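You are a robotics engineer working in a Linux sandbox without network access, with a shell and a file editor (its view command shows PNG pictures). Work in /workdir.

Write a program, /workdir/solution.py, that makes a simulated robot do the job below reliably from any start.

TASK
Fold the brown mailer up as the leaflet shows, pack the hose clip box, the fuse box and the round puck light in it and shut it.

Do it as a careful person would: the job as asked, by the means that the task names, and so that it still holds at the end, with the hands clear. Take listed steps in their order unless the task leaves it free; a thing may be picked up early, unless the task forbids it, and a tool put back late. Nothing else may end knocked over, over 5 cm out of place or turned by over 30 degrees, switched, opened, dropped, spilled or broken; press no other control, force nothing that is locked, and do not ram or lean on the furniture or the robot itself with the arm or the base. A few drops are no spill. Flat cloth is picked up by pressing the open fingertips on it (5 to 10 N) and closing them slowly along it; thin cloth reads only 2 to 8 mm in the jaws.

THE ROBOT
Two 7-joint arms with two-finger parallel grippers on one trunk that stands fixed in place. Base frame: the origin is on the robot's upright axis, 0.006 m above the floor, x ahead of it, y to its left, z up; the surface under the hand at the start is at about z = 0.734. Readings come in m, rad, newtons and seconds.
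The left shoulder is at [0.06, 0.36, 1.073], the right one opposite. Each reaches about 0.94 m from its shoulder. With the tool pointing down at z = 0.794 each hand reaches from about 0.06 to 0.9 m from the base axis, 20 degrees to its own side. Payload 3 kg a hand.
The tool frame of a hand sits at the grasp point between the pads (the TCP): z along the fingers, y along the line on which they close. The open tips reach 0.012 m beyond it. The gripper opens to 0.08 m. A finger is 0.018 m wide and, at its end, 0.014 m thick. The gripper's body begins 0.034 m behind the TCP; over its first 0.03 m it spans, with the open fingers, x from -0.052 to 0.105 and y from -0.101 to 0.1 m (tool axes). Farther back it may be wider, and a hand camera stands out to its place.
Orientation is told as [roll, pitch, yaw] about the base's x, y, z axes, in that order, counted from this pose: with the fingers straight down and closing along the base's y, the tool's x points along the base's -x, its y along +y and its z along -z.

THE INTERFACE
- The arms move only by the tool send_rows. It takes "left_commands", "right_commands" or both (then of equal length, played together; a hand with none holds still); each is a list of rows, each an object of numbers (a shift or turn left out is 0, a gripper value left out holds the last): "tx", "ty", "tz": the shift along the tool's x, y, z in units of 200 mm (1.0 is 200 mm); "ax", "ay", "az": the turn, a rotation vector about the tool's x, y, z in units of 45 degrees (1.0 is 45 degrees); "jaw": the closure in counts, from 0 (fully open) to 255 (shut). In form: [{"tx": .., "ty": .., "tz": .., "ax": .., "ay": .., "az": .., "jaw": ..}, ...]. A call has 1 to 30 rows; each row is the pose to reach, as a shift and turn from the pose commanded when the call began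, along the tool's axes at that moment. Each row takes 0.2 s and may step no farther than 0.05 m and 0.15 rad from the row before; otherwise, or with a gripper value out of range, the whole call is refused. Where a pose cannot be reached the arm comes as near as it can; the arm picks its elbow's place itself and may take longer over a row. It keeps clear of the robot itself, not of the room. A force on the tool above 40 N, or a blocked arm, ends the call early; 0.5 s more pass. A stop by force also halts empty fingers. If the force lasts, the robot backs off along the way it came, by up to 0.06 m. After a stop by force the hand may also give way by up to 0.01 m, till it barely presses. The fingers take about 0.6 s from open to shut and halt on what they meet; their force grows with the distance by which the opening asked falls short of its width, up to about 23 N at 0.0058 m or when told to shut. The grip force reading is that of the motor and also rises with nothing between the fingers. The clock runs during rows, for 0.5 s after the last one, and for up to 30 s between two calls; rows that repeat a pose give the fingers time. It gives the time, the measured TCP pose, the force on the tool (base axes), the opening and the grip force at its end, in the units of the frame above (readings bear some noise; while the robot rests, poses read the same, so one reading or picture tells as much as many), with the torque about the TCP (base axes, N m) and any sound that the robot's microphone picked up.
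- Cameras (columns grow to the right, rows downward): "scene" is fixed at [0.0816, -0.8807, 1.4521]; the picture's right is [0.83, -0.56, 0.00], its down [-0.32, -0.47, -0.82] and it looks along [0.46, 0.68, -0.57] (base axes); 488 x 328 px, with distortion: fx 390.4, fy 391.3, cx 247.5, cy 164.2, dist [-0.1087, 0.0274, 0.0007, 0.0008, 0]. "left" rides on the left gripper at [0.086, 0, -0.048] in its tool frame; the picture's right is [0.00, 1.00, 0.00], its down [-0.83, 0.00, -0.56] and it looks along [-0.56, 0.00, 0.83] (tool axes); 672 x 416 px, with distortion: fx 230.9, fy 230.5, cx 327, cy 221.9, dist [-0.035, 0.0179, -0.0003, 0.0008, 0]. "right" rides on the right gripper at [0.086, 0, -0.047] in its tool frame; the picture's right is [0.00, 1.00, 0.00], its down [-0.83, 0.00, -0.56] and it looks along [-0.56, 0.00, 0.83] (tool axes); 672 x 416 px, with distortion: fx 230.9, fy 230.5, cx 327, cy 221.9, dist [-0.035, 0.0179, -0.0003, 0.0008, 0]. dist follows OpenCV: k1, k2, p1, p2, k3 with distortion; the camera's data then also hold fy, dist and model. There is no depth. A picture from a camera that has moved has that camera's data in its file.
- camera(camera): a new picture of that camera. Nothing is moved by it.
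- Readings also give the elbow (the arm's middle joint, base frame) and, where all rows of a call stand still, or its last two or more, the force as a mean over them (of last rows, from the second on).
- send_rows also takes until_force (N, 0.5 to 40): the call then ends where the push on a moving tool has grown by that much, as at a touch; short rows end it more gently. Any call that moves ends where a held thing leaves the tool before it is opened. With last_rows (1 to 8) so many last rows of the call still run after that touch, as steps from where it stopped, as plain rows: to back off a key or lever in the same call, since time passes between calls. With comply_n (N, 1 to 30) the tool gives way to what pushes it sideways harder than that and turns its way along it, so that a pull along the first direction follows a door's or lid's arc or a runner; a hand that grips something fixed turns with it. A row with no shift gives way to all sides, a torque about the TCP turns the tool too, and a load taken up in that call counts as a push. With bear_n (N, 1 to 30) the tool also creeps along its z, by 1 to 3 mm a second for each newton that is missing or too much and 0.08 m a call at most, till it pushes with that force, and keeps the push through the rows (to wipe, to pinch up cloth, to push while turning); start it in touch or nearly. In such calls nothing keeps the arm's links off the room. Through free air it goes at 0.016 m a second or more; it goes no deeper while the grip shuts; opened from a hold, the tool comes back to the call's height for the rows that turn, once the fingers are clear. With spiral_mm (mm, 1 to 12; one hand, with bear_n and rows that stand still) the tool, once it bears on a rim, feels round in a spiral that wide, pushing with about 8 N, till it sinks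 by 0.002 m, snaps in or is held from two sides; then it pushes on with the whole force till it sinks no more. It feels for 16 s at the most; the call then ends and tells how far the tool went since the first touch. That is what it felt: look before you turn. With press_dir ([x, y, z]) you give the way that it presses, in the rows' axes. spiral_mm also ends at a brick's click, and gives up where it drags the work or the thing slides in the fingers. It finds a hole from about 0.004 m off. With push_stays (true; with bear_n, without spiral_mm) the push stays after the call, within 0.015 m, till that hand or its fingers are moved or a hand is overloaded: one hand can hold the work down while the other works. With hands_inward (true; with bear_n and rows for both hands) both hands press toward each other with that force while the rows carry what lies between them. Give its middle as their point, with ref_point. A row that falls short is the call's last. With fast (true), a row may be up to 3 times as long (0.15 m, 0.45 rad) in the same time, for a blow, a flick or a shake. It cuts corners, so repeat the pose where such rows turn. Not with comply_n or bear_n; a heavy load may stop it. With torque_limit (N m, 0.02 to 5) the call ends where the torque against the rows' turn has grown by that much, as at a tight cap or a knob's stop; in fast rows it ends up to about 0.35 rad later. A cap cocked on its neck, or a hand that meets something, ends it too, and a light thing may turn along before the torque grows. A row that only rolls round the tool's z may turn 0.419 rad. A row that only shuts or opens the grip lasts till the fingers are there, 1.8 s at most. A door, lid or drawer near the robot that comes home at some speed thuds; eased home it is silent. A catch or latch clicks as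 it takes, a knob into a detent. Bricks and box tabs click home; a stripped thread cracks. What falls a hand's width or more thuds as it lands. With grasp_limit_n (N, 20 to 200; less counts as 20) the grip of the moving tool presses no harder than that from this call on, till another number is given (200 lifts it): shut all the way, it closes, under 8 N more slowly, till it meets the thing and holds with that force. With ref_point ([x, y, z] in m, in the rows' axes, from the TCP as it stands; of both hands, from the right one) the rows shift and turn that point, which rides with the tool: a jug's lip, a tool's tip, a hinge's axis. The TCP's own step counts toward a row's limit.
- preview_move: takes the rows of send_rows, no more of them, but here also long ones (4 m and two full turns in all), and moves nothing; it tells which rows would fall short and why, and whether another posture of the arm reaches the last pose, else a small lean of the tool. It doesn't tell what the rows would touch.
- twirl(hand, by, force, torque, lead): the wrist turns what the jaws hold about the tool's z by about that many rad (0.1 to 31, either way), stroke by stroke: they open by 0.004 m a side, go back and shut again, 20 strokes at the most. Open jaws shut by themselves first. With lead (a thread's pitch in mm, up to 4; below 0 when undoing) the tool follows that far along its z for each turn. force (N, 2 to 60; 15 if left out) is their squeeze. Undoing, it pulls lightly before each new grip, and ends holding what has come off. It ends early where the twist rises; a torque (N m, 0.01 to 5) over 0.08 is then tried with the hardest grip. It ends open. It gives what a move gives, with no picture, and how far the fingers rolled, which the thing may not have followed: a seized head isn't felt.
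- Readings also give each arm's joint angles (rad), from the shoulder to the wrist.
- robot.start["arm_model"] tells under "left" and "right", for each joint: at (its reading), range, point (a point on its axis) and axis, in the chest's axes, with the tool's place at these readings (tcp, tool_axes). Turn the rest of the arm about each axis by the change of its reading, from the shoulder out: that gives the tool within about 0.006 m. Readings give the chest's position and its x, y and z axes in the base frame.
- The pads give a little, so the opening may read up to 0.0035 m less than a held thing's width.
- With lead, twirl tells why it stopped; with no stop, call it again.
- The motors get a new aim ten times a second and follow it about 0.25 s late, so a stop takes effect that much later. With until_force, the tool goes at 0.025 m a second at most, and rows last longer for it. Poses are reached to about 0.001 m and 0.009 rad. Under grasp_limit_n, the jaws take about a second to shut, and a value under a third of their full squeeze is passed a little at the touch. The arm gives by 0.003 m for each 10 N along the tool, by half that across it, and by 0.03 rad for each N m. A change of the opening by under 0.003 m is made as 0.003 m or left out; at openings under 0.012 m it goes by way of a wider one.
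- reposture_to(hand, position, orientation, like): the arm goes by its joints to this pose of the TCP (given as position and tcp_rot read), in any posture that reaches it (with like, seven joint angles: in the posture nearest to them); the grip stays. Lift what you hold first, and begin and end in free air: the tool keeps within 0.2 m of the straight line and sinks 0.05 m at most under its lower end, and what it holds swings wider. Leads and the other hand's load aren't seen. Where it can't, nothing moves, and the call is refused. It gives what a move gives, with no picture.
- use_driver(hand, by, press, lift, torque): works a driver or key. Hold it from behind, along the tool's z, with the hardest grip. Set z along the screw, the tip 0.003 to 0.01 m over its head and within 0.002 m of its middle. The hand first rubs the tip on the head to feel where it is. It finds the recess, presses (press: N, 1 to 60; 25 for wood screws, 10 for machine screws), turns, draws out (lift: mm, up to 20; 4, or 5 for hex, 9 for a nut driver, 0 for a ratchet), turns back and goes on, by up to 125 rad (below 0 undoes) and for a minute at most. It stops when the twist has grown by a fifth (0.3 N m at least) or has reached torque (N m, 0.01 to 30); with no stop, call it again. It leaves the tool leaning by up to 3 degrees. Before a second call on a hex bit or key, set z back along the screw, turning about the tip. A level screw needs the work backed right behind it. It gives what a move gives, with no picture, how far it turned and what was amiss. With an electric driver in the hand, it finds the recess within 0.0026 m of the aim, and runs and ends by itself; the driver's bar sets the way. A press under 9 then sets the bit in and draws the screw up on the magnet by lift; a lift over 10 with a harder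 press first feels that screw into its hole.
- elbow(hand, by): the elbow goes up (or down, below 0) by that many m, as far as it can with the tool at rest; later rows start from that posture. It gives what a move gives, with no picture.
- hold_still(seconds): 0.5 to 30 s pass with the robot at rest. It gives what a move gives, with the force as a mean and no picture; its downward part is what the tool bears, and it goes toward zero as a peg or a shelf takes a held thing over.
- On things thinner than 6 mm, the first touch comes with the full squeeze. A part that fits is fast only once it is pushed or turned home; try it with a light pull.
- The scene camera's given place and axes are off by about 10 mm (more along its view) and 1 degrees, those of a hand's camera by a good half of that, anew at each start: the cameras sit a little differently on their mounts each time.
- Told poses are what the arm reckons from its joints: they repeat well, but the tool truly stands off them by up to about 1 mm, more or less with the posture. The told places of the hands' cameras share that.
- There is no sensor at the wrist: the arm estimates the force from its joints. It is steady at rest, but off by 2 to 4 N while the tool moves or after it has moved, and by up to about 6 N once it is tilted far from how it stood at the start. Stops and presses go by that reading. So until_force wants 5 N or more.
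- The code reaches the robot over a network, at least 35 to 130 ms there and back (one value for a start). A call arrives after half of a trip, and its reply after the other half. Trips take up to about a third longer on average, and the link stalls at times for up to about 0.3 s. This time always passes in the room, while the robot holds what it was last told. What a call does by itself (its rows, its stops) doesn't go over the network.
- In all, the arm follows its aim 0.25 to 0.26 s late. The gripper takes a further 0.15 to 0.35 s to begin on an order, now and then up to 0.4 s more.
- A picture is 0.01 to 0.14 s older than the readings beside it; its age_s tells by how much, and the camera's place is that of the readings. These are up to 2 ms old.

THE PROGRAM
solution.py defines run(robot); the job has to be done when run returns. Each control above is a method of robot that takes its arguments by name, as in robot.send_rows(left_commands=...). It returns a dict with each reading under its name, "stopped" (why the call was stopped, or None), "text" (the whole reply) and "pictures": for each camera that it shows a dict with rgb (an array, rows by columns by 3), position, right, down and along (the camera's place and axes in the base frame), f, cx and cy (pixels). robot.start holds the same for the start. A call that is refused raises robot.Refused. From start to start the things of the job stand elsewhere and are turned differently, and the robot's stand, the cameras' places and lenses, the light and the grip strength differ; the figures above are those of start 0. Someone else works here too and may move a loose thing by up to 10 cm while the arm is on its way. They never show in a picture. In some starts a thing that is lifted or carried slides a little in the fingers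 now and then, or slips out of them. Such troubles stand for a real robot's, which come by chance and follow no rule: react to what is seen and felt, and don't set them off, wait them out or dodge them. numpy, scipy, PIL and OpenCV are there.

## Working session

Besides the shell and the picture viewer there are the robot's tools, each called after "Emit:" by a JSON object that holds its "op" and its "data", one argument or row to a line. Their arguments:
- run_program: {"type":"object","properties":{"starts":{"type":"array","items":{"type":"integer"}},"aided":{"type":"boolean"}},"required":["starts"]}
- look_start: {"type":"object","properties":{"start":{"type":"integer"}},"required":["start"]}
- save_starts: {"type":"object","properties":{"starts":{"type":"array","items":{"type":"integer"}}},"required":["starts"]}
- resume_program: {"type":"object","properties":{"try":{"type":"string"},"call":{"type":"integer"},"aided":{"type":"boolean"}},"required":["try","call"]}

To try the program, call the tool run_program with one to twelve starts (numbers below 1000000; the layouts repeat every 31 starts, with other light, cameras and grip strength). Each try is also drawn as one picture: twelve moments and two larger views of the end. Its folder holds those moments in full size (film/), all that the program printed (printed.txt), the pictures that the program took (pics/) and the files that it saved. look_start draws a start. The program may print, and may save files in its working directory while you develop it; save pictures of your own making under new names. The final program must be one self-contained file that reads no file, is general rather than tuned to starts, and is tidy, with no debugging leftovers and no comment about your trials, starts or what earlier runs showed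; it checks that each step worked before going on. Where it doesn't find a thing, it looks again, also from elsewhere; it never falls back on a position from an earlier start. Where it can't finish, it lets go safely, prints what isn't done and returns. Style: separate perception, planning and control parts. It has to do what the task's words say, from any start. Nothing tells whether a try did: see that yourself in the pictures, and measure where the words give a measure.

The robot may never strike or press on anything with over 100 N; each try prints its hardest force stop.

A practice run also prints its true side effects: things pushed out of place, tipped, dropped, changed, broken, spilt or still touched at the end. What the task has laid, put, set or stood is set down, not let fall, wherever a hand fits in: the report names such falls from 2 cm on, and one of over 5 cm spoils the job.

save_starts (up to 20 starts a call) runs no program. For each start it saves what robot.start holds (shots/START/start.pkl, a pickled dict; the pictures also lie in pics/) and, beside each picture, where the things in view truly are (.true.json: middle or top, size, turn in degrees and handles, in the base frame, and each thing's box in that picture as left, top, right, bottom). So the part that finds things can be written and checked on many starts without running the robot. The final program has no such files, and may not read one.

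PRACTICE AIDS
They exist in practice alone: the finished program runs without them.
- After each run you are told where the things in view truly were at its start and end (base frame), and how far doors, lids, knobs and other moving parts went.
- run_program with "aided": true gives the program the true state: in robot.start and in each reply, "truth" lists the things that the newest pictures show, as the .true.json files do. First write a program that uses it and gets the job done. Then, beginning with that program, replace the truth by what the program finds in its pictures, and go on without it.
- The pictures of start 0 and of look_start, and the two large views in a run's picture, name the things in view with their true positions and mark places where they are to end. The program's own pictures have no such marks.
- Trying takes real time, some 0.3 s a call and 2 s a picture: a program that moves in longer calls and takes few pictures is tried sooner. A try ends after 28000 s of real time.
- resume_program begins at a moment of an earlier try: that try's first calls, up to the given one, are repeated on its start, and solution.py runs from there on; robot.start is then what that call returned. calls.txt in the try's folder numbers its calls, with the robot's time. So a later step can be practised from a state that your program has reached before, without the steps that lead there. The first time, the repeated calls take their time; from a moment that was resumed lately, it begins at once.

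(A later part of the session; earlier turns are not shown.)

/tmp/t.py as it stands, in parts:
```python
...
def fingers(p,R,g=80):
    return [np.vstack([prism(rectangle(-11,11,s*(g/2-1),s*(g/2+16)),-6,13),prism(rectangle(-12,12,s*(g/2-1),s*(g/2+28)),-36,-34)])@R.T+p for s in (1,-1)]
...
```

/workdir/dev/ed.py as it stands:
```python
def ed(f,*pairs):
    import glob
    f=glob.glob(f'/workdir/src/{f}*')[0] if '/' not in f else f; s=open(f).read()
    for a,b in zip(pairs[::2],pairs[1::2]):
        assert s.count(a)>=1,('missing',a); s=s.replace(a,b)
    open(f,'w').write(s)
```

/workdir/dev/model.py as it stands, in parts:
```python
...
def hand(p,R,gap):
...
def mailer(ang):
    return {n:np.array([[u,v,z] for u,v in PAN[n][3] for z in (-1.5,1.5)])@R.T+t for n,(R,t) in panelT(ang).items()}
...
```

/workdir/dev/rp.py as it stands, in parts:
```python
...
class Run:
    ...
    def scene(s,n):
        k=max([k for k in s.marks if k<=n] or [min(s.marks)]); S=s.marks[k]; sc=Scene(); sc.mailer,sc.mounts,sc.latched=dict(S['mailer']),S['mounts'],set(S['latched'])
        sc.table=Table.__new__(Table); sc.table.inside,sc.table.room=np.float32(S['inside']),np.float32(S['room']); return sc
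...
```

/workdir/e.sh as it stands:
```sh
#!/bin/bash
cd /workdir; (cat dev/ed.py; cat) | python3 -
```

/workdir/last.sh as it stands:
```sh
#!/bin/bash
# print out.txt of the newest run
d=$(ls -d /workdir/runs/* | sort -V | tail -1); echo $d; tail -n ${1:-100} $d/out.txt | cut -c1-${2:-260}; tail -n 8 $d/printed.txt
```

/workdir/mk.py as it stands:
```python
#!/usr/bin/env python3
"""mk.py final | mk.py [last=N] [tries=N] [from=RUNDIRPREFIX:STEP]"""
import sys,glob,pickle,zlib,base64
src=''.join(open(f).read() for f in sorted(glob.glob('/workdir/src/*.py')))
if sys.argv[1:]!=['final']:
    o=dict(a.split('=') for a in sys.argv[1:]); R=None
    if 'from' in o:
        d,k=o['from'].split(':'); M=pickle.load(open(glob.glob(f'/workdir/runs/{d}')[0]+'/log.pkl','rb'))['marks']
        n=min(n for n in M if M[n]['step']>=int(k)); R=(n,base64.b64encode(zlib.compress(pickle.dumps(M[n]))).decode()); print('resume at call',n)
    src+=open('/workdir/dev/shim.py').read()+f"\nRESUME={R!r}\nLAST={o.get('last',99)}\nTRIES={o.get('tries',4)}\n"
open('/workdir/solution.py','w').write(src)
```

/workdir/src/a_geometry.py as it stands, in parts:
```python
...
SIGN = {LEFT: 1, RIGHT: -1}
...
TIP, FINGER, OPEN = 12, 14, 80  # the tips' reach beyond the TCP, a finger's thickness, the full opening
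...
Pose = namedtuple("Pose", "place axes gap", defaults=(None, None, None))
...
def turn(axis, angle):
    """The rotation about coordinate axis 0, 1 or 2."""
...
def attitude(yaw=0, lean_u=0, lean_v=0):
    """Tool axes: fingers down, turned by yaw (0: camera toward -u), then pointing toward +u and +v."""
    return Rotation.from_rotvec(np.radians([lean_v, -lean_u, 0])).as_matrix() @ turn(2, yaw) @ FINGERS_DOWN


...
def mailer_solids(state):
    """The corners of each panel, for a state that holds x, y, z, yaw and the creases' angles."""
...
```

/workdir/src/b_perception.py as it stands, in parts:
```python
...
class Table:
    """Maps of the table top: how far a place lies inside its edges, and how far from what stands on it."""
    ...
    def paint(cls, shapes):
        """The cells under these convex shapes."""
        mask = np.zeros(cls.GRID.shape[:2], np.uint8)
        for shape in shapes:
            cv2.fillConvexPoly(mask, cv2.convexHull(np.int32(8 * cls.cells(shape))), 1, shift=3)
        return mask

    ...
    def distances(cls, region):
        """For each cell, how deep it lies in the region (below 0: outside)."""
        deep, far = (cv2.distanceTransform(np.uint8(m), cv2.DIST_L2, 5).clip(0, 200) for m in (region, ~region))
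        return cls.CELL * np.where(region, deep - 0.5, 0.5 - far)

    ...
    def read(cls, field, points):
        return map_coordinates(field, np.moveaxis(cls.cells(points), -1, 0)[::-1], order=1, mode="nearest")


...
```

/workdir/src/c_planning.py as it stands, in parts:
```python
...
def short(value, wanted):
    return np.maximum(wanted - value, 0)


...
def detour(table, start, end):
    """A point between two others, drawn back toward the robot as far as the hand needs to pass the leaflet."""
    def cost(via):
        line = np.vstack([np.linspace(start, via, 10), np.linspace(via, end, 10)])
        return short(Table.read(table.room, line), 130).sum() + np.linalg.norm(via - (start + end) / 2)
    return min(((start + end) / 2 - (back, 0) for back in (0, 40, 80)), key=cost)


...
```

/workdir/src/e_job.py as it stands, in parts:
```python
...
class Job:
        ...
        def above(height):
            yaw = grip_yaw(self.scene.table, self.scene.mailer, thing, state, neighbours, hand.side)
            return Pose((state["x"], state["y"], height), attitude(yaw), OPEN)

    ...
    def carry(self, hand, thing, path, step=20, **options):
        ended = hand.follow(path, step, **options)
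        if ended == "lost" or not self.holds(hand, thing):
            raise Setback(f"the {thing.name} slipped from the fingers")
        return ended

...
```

Emit:
{"op": "resume_program", "data": {
  "try": "051_start8",
  "call": 336,
  "aided": true
}}

```text
start 8: the program ran to its end; ended at 1139 s after 181 calls; force stops 0; side effects: none; picture: runs/052_start8/film.png
truly, at the start (base frame, m): brown mailer middle [0.459, 0.024, 0.746], turned -94.0 degrees; hose clip box middle [0.568, -0.336, 0.754], turned -102.0 degrees; brown mailer inside top [0.463, 0.024, 0.747], turned -94.0 degrees; fuse box middle [0.518, 0.345, 0.753], turned -89.0 degrees; round puck light middle [0.598, 0.283, 0.753], turned -36.0 degrees; brown mailer right wall top middle [0.447, -0.15, 0.746], turned to 0.0 degrees (shut 90.0, open 0.0); brown mailer right inner wall middle [0.445, -0.187, 0.746], turned to 0.0 degrees (shut 90.0, open 0.0); brown mailer right back ear middle [0.547, -0.11, 0.746], turned to 0.0 degrees (shut 90.0, open 0.0); brown mailer right outer wall middle [0.45, -0.113, 0.746], turned to 0.0 degrees (shut 90.0, open 0.0); brown mailer left inner wall middle [0.473, 0.236, 0.746], turned to 0.0 degrees (shut 90.0, open 0.0); brown mailer right lid wing middle [0.646, -0.106, 0.746], turned to 0.0 degrees (shut 90.0, open 0.0); brown mailer left wall top middle [0.47, 0.199, 0.746], turned to 0.0 degrees (shut 90.0, open 0.0); brown mailer right front ear middle [0.354, -0.098, 0.746], turned to -0.0 degrees (shut 90.0, open 0.0); brown mailer left back ear middle [0.564, 0.147, 0.746], turned to 0.0 degrees (shut 90.0, open 0.0); brown mailer left outer wall middle [0.468, 0.162, 0.746], turned to 0.0 degrees (shut 90.0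, open 0.0); brown mailer back wall middle [0.557, 0.018, 0.746], turned to -0.0 degrees (shut 90.0, open 0.0)
truly, at the end (base frame, m): brown mailer middle [0.512, -0.004, 0.746], turned 0.0 degrees; brown mailer left wall top middle [0.412, -0.005, 0.814], turned to 87.4 degrees (shut 90.0, open 0.0); brown mailer lid middle [0.512, -0.004, 0.812], turned to 91.1 degrees (shut 90.0, open 0.0); brown mailer back wall middle [0.512, 0.059, 0.78], turned to 91.0 degrees (shut 90.0, open 0.0); brown mailer front wall middle [0.513, -0.069, 0.78], turned to 89.3 degrees (shut 90.0, open 0.0); brown mailer tuck flap middle [0.513, -0.066, 0.779], turned to 88.5 degrees (shut 90.0, open 0.0); brown mailer left lid wing middle [0.422, -0.004, 0.786], turned to 93.8 degrees (shut 90.0, open 0.0); brown mailer left inner wall middle [0.416, -0.005, 0.781], turned to 92.0 degrees (shut 90.0, open 0.0); brown mailer right wall top middle [0.613, -0.004, 0.814], turned to 87.5 degrees (shut 90.0, open 0.0); brown mailer left outer wall middle [0.409, -0.005, 0.78], turned to 89.6 degrees (shut 90.0, open 0.0); brown mailer right inner wall middle [0.609, -0.004, 0.781], turned to 91.9 degrees (shut 90.0, open 0.0); brown mailer right outer wall middle [0.616, -0.003, 0.78], turned to 89.6 degrees (shut 90.0, open 0.0)
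truly, parts that move: brown mailer right wall top turns from 90 (shut) to 0 (open) degrees: 0 at the start, -0.3 to 91.2 on the way, 87.5 at the end; brown mailer right inner wall turns from 90 (shut) to 0 (open) degrees: 0 at the start, 0 to 135.8 on the way, 91.9 at the end; brown mailer right back ear turns from 90 (shut) to 0 (open) degrees: 0 at the start, -19.8 to 149.2 on the way, 89.6 at the end; brown mailer right outer wall turns from 90 (shut) to 0 (open) degrees: 0 at the start, 0 to 90.5 on the way, 89.6 at the end; brown mailer left inner wall turns from 90 (shut) to 0 (open) degrees: 0 at the start, 0 to 129.7 on the way, 92 at the end; brown mailer right lid wing turns from 90 (shut) to 0 (open) degrees: 0 at the start, 0 to 163.7 on the way, 93.7 at the end; brown mailer left wall top turns from 90 (shut) to 0 (open) degrees: 0 at the start, 0 to 91.1 on the way, 87.4 at the end; brown mailer right front ear turns from 90 (shut) to 0 (open) degrees: -0 at the start, -18.6 to 151.3 on the way, 89.6 at the end
```

```bash
cd /workdir && ./last.sh 150 190
```

```text
/workdir/runs/052_start8
  [339] SEE2  [541.9 146.7  -1.7] |M -1 -1 -0 y-0| 251/1.00 Rt=81(88)
== 9 pack the hose clip box @339
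  [339] THING blue 3 [  38.8 -478.1    3. ] true [  40.3 -481.7    9.2] 0
  [339] THING white 0 None true [154.4 197.9   9.2] 0
[341] grip_card+1.approach L(-67 25 94.9) F(-1 -1 0) g50.0 |M -1 -1 -0 y-0| B=89 F=90 Lbe=90 Lfe=90 Li=92 Lo=90 Lt=88 Rfe=90 Ri=91 Rt=88
[342] grip_card+2.creep L(-65 24 54.3) F(0 -1 2) g50.0 |M -1 -1 -0 y-0| Ro=90
[343] grip_card+3.set_gap L(-65 24 54.2) F(-0 -1 1) g2.6 |M -1 -1 -0 y-0|
  [344] SEE1  [542.7 147.4  -2. ] |M -2 -1 -0 y-0| 56/1.00
[345] slide_by_wall+7.play L(-85 -44 54.2) F(1 2 3) g2.5 |M -20 -67 -0 y2|
[346] slide_by_wall+10.set_gap L(-85 -45 53.2) F(0 1 1) g45.5 |M -39 -69 -0 y2|
[347] slide_by_wall+11.travel L(-115 -46 133.6) F(1 -2 -1) g45.5 |M -39 -69 -0 y2| tuck=20
  [353] SEE2  [501.1  79.7   0.2] |M -0 -1 -0 y-0| 274/0.99 Rt=81(88)
[356] pick+10.approach R(67 -415 120.2) F(-2 2 0) g80.0 |M -0 -1 -0 y-0| Rbe=90
[358] pick+16.travel R(65 -415 44.8) F(-0 2 -0) g70.0 |M -0 -1 -0 y-0|
[359] pick+17.creep R(65 -415 22.2) F(0 1 1) g70.0 |M -0 -1 -0 y-0|
[360] pick+18.set_gap R(65 -415 22.2) F(0 1 1) g44.8 |M -0 -1 -0 y-0|
[361] carry+1.follow R(-55 -328 70.9) F(1 2 -1) g44.8 |M -0 -1 -0 y-0|
[362] carry+1.follow R(-15 -240 105.5) F(-3 -0 -1) g44.8 |M -0 -1 -0 y-0|
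  [363] SEE1  [500.9  79.3   0.1] |M 0 -0 -0 y-0| 66/1.00
  [364] SEAT [-0.4 -0.1  0.6] [-0.3 -0.3 -0.8] 0
[365] carry+1.follow R(-9 -42 110.9) F(-1 2 -0) g44.8 |M -0 -1 -0 y-0|
[366] pack+25.follow R(0 -47 30.7) F(-1 1 1) g44.8 |M -0 -1 -0 y-0|
[367] pack+26.follow R(-0 -46 30.7) F(-1 -0 1) g52.7 |M -0 -1 -0 y-0|
[368] pack+27.travel R(-13 -43 129.8) F(-1 1 0) g52.7 |M -0 -1 -0 y-0|
[369] pack+28.travel R(-48 -42 170.1) F(1 2 -1) g52.7 |M -0 -1 -0 y-0|
  [375] SEE2  [501.2  79.8   0.1] |M -0 -1 -0 y-0| 263/0.99 Rt=81(88)
  [375] THING blue 3 [  1.3 -51.6   3. ] true [  0.7 -51.8  12.2] 0
== 10 pack the round puck light @375
  [375] THING white 3 [197.  260.1   3. ] true [201.1 260.    9.2] 0
[379] pick+10.approach L(199 261 120.3) F(-0 -1 -1) g80.0 |M -0 -1 -0 y-0|
[381] pick+16.travel L(199 261 45.4) F(0 -0 0) g80.0 |M -0 -1 -0 y-0|
[382] pick+17.creep L(199 261 22.4) F(0 -1 0) g80.0 |M -0 -1 -0 y-0|
[383] pick+18.set_gap L(199 261 21.7) F(0 -1 1) g53.2 |M -0 -1 -0 y-0|
[384] carry+1.follow L(92 250 70.3) F(1 0 -2) g53.2 |M -0 -1 -0 y-0|
[385] carry+1.follow L(-15 240 104.9) F(1 -1 -1) g53.2 |M -1 -3 -0 y1|
  [386] SEE1  [500.7  78.5   0.4] |M -1 -1 -0 y1| 65/0.98
  [387] SEAT [-2.1 -0.6  1.6] [ 2.  -0.4 -0.7] 0
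[388] carry+1.follow L(-7 41 110.3) F(-1 1 -0) g53.2 |M -1 -3 -0 y1|
[389] pack+25.follow L(-1 46 32.3) F(-1 0 -0) g53.2 |M -1 -3 -0 y1|
[390] pack+26.follow L(-1 43 32.1) F(-0 0 0) g63.2 |M -1 -3 -0 y1|
[391] pack+27.travel L(-13 42 129.9) F(-1 -2 -1) g63.2 |M -1 -3 -0 y1|
[392] pack+28.travel L(-48 41 169.9) F(1 -1 -0) g63.2 |M -1 -3 -0 y1|
  [398] SEE2  [500.1  78.1   0.5] |M -0 -1 -0 y0| 267/1.00 Rt=81(88)
  [398] THING white 3 [ 0.4 50.   3. ] true [ 3.4 50.9 12.2] 0
== 11 pack the fuse box @398
  [398] THING red 3 [ 23.1 391.9   3. ] true [ 23.4 392.7   8.2] 0
[401] pick+10.approach L(24 395 120.0) F(-1 0 0) g80.0 |M -0 -1 -0 y0|
[403] pick+16.travel L(24 392 45.0) F(0 -0 0) g66.0 |M -0 -1 -0 y0|
[404] pick+17.creep L(24 393 22.7) F(0 -1 -0) g66.0 |M -0 -1 -0 y0|
[405] pick+18.set_gap L(24 393 22.7) F(0 -1 -0) g40.6 |M -0 -1 -0 y0|
[406] carry+1.follow L(4 317 70.7) F(1 1 -1) g40.6 |M -0 -1 -0 y0|
[407] carry+1.follow L(-14 240 105.0) F(1 1 -2) g40.6 |M -0 -1 -0 y0|
  [408] SEE1  [500.8  78.3   0.4] |M -1 -1 -0 y1| 67/1.00
  [409] SEAT [ 2.6  2.2 -2. ] [ 0.5  0.2 -0.8] 0
[410] carry+1.follow L(-7 -3 109.7) F(-1 1 -2) g40.6 |M -0 -1 -0 y0|
[411] pack+25.follow L(0 -3 38.5) F(0 -1 0) g40.6 |M -0 -1 -0 y0|
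[412] pack+26.follow L(0 -3 38.5) F(-0 -1 1) g49.4 |M -0 -1 -0 y0|
[413] pack+27.travel L(-13 -2 129.5) F(1 1 -1) g49.4 |M -0 -1 -0 y0|
[414] pack+28.travel L(-49 -3 170.6) F(1 -1 -1) g49.4 |M -0 -1 -0 y0|
  [420] SEE2  [500.   78.1   0.4] |M -0 -1 -0 y1| 263/0.98 Rt=81(88)
  [420] THING red 3 [ 1.8 -3.4  3. ] true [ 0.9 -3.1 11.2] 0
== 12 fold the left wing @420
[423] grip_card+1.approach R(55 -131 249.7) F(-1 1 -1) g59.8 |M -0 -1 -0 y1|
[424] grip_card+2.creep R(68 -73 226.4) F(-2 1 -1) g39.7 |M -0 -1 -0 y1|
[425] grip_card+3.set_gap R(68 -73 226.8) F(-1 1 0) g2.8 |M -3 -1 -0 y-0| lid=-3 tuck=3
  [426] SEE1  [497.2  77.6   0.4] |M -0 -1 -0 y-0| 66/0.99
[427] fold_wing+5.bear_down R(69 -73 226.6) F(0 1 10) g2.8 |M -3 -1 -0 y-0|
[428] fold_wing+7.approach L(65 202 169.4) F(0 0 -0) g39.5 |M -3 -1 -0 y-0|
[429] fold_wing+8.creep L(65 153 151.6) F(0 2 0) g39.5 |M -3 -1 -0 y-0| tuck=5
[430] fold_wing+9.follow L(35 35 153.6) F(-2 -0 0) g24.1 |M -4 -1 -0 y-0| Lw=161 lid=-4
[431] fold_wing+10.wait L(35 35 153.5) F(-2 0 1) g24.1 R(70 -73 226.8) F(-0 1 10) g2.8 |M -4 -1 -0 y-0|
[432] fold_wing+11.follow L(7 95 168.8) F(0 -2 -0) g24.0 |M -4 -1 -0 y-0| Lw=94
[433] fold_wing+12.travel L(-40 250 240.1) F(1 -1 -1) g24.0 |M -4 -1 -0 y-0|
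  [443] SEE2  [496.8  77.9   0.1] |M -1 -1 -0 y-0| 254/1.00 tuck=12(12) Lw=94(94) Rt=81(88)
== 13 fold the right wing @443
[446] grip_card+1.approach L(54 129 250.8) F(0 0 -0) g60.0 |M -1 -1 -0 y-0| lid=-1 tuck=12
[447] grip_card+2.creep L(68 74 226.0) F(-1 0 -0) g40.0 |M -1 -1 -0 y-0|
[448] grip_card+3.set_gap L(68 73 225.9) F(-1 -0 -0) g2.8 |M -3 0 -0 y-0| lid=-3 tuck=3
  [449] SEE1  [495.1  78.5  -0.2] |M -1 -0 -0 y0| 69/1.00
[450] fold_wing+5.bear_down L(70 73 225.8) F(1 -1 11) g2.8 |M -3 0 -0 y-0|
[451] fold_wing+7.approach R(64 -203 171.2) F(-1 0 -0) g39.8 |M -3 0 -0 y-0|
[452] fold_wing+8.creep R(65 -152 150.5) F(-3 -0 -2) g39.8 |M -3 0 -0 y-0|
[453] fold_wing+9.follow R(37 -35 152.7) F(-2 2 -2) g24.2 |M -3 0 -0 y-0| Rw=164 tuck=5
[454] fold_wing+10.wait L(70 74 225.7) F(1 0 11) g2.8 R(37 -34 152.7) F(-2 2 -3) g24.2 |M -3 0 -0 y-0|
[455] fold_wing+11.follow R(7 -95 168.6) F(-1 3 -1) g24.2 |M -3 0 -0 y-0| Rw=96
[456] fold_wing+12.travel R(-40 -250 239.3) F(-1 2 0) g24.2 |M -3 0 -0 y-0|
  [466] SEE2  [494.1  78.6  -0. ] |M -0 -1 -0 y0| 242/1.00 tuck=12(12) Rt=81(88) Rw=97(96)
== 14 fold the tuck @466
[469] grip_card+1.approach L(-65 26 94.5) F(-0 -1 1) g50.0 |M -0 -1 -0 y0| lid=-1
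[470] grip_card+2.creep L(-65 25 54.1) F(-1 -0 1) g50.0 |M -0 -1 -0 y0|
[471] grip_card+3.set_gap L(-65 25 53.7) F(-0 -0 0) g2.8 |M -0 -1 -0 y0|
  [472] SEE1  [494.6  78.4  -0.3] |M -1 -0 -0 y0| 55/0.95
[473] slide_by_wall+7.play L(-20 -141 53.5) F(-1 1 -1) g2.8 |M 16 -82 -0 y81|
[474] slide_by_wall+7.play L(-10 -153 53.4) F(-1 1 -1) g2.8 |M 17 -90 -0 y90|
[475] slide_by_wall+10.set_gap L(-9 -154 53.8) F(-1 1 -1) g44.9 |M 17 -90 -0 y90|
[476] slide_by_wall+11.travel L(-9 -184 134.2) F(0 1 -1) g44.9 |M 17 -90 -0 y90|
  [482] SEE2  [511.8 -11.4  90.1] |M 0 1 -0 y-0| 192/1.00 Lw=104(94) Rt=81(88)
  [482] THING blue 0 None true [  1.3 -52.2  12.2] 0
  [482] THING white 0 None true [ 4.5 53.8 12.2] 0
  [482] THING red 0 None true [ 2.4 -1.2 11.2] 0
[485] fold_tuck+3.approach R(83 -1 246.3) F(1 2 0) g79.7 |M 0 1 -0 y-0| tuck=12
[486] fold_tuck+4.follow R(59 0 215.0) F(2 2 5) g79.7 |M 0 1 -0 y-0| tuck=30
[487] fold_tuck+5.follow R(43 0 159.5) F(2 1 0) g79.7 |M 4 -0 -0 y-0| tuck=102
[488] fold_tuck+6.follow R(48 -0 262.3) F(2 2 -2) g79.7 |M 6 -0 -0 y1| lid=1 tuck=51
  [494] SEE2  [512.2  -4.2  90.6] |M -1 0 -0 y0| 173/0.98 tuck=47(51) Lw=104(94) Rt=81(88)
== 15 shut the lid @494
  [494] THING blue 0 None true [ -0.4 -51.8  12.2] 0
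  [494] THING red 0 None true [ 1.2 -1.9 11.2] 0
[496] shut_lid+2.approach L(259 1 119.2) F(0 -1 -1) g79.9 |M -1 0 -0 y0|
[497] shut_lid+3.approach R(85 -1 248.7) F(1 2 -0) g79.7 |M -1 0 -0 y0|
[498] shut_lid+6.follow R(-33 0 150.4) F(1 1 0) g59.8 |M 3 0 -0 y0| B=91 lid=44 tuck=81
[499] shut_lid+7.travel L(100 -0 48.3) F(2 0 -0) g79.9 |M 3 0 -0 y0|
[500] shut_lid+8.follow L(81 -0 49.2) F(4 -1 -1) g79.9 |M 2 0 -0 y0|
[501] shut_lid+9.follow R(-25 0 134.9) F(-2 1 3) g43.9 |M 1 0 -0 y-1| lid=48 tuck=111
[502] shut_lid+10.follow R(-43 -0 97.8) F(-2 3 1) g44.2 |M 1 0 -0 y-1| Rw=94 lid=70 tuck=109
[503] shut_lid+11.follow R(-48 -0 107.9) F(3 2 -1) g58.4 |M 0 0 -0 y-1| tuck=103
[504] shut_lid+12.travel L(215 0 104.5) F(-1 -2 -3) g79.9 |M 0 0 -0 y-1|
[505] shut_lid+13.follow R(-51 -0 83.6) F(-1 1 4) g58.4 |M 0 0 -0 y-1| lid=90 tuck=89
[506] shut_lid+14.bear R(-50 -0 81.8) F(1 1 11) g58.2 |M 0 0 -0 y-1|
[507] shut_lid+15.wait L(214 0 104.5) F(-1 -1 -2) g79.9 R(-50 -0 81.8) F(1 1 12) g58.2 |M 0 0 -0 y-1|
[508] shut_lid+16.rise R(-50 -0 117.8) F(3 2 -1) g58.4 |M 0 0 -0 y-1|
  [517] SEE2  [512.6  -3.9  90.5] |M -0 1 -0 y-0| 190/0.96 lid=87(91) tuck=96(88) Lw=104(94) Rt=81(88)
FINISHED
```

View /workdir/runs/052_start8/film.png

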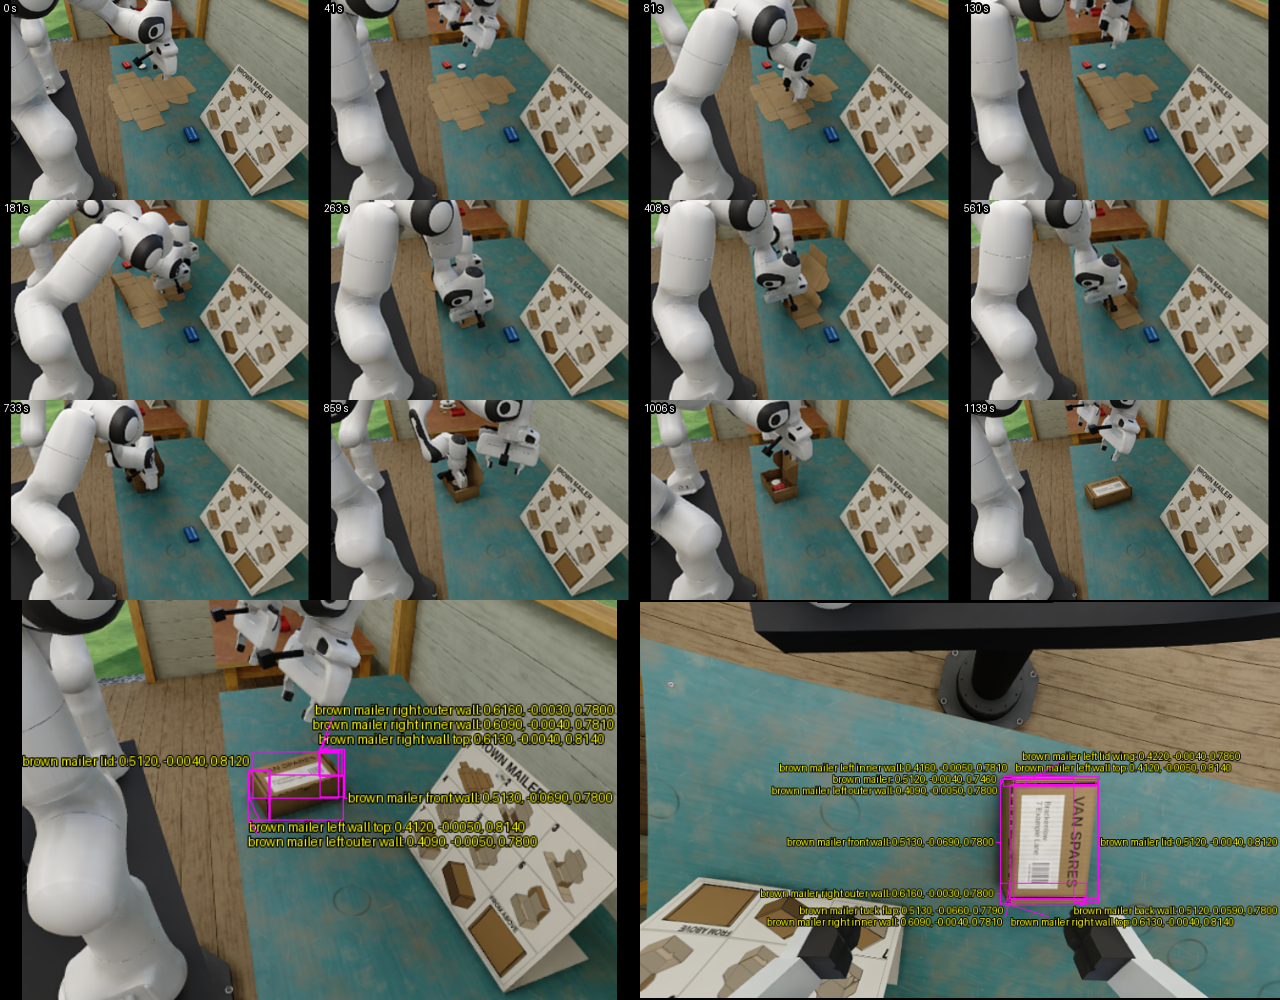

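```bash
cd /workdir && ./e.sh <<'E'
ed('c','''def grip_yaw(table, mailer, thing, state, neighbours, hand):
    """The hand's yaw for taking a thing across its width, with the most room for body and fingers."""
    raised = [solid for solid in mailer_solids(mailer) if solid[:, 2].max() > mailer["z"] + 40]
    from_walls = Table.distances(Table.paint(raised) == 0)
    easy = -20 * SIGN[hand]
''','''def headroom(table, mailer):
    """A map of the distance from all that stands up: the leaflet and the raised panels."""
    raised = [solid for solid in mailer_solids(mailer) if solid[:, 2].max() > mailer["z"] + 40]
    return np.minimum(table.room, Table.distances(Table.paint(raised) == 0) - 10)


def grip_yaw(room, thing, state, neighbours, hand):
    """The hand's yaw for taking a thing across its width, with the most room for body and fingers."""
    easy = -20 * SIGN[hand]
''','''        lacking = short(Table.read(table.room, body).min(), 5) + short(Table.read(from_walls, body).min(), 15)
''','''        lacking = short(Table.read(room, body).min(), 5)
''','''def detour(table, start, end):
    """A point between two others, drawn back toward the robot as far as the hand needs to pass the leaflet."""
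    def cost(via):
        line = np.vstack([np.linspace(start, via, 10), np.linspace(via, end, 10)])
        return short(Table.read(table.room, line), 130).sum() + np.linalg.norm(via - (start + end) / 2)
    return min(((start + end) / 2 - (back, 0) for back in (0, 40, 80)), key=cost)
''','''def detour(room, start, end):
    """A point by which the hand gets from start to end with room to turn."""
    def cost(via):
        line = np.vstack([np.linspace(start, via, 10), np.linspace(via, end, 10)])
        return short(Table.read(room, line), 120).sum() + np.linalg.norm(via - (start + end) / 2) / 2
    return min(((start + end) / 2 + offset for offset in itertools.product((0, -40, -80), range(-80, 81, 40))), key=cost)
''')
ed('e','''        def above(height):
            yaw = grip_yaw(self.scene.table, self.scene.mailer, thing, state, neighbours, hand.side)
            return Pose((state["x"], state["y"], height), attitude(yaw), OPEN)

        hover = above(120)
''','''        yaw = grip_yaw(headroom(self.scene.table, self.scene.mailer), thing, state, neighbours, hand.side)
        hover = Pose((state["x"], state["y"], 120), attitude(yaw), OPEN)
''','''if other != thing]

        yaw''','''if other != thing]
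        yaw''','''        yaw = math.degrees(math.atan2(-hover.axes[1, 0], -hover.axes[0, 0]))
''','','''        self.carry(hand, thing, [Pose((*point, start[2] + 23)) for point in (start[:2], detour(table, start[:2], spot), spot)])
''','''        via = detour(headroom(table, mailer), start[:2], spot)
        self.carry(hand, thing, [Pose((*point, start[2] + 23)) for point in (start[:2], via, spot)])
''','''Pose((-15, 240 * SIGN[hand.side], 105), attitude())
        via = detour(self.scene.table, ''','''Pose((-40, 250 * SIGN[hand.side], 105), attitude())
        via = detour(headroom(self.scene.table, self.scene.mailer), ''')
E
cat > sum.sh <<'E'
#!/bin/bash
# sum.sh N : digest of the newest N runs
for d in $(ls -d /workdir/runs/* | sort -V | tail -${1:-12}); do echo "## $(basename $d): $(grep -E '^SURVEY' $d/out.txt | cut -c8-50)"; grep -E "^While|^STOPPED|^FINISHED|Error|FAILED|SHORT|force on the tool|blocked" $d/out.txt | cut -c1-${2:-170} | head -${3:-8}; tail -1 $d/out.txt | grep -E "^STOPPED|^FINISHED" | cut -c1-8 >/dev/null; done
E
chmod +x sum.sh; ./mk.py tries=2
```

```text
(no output)
```

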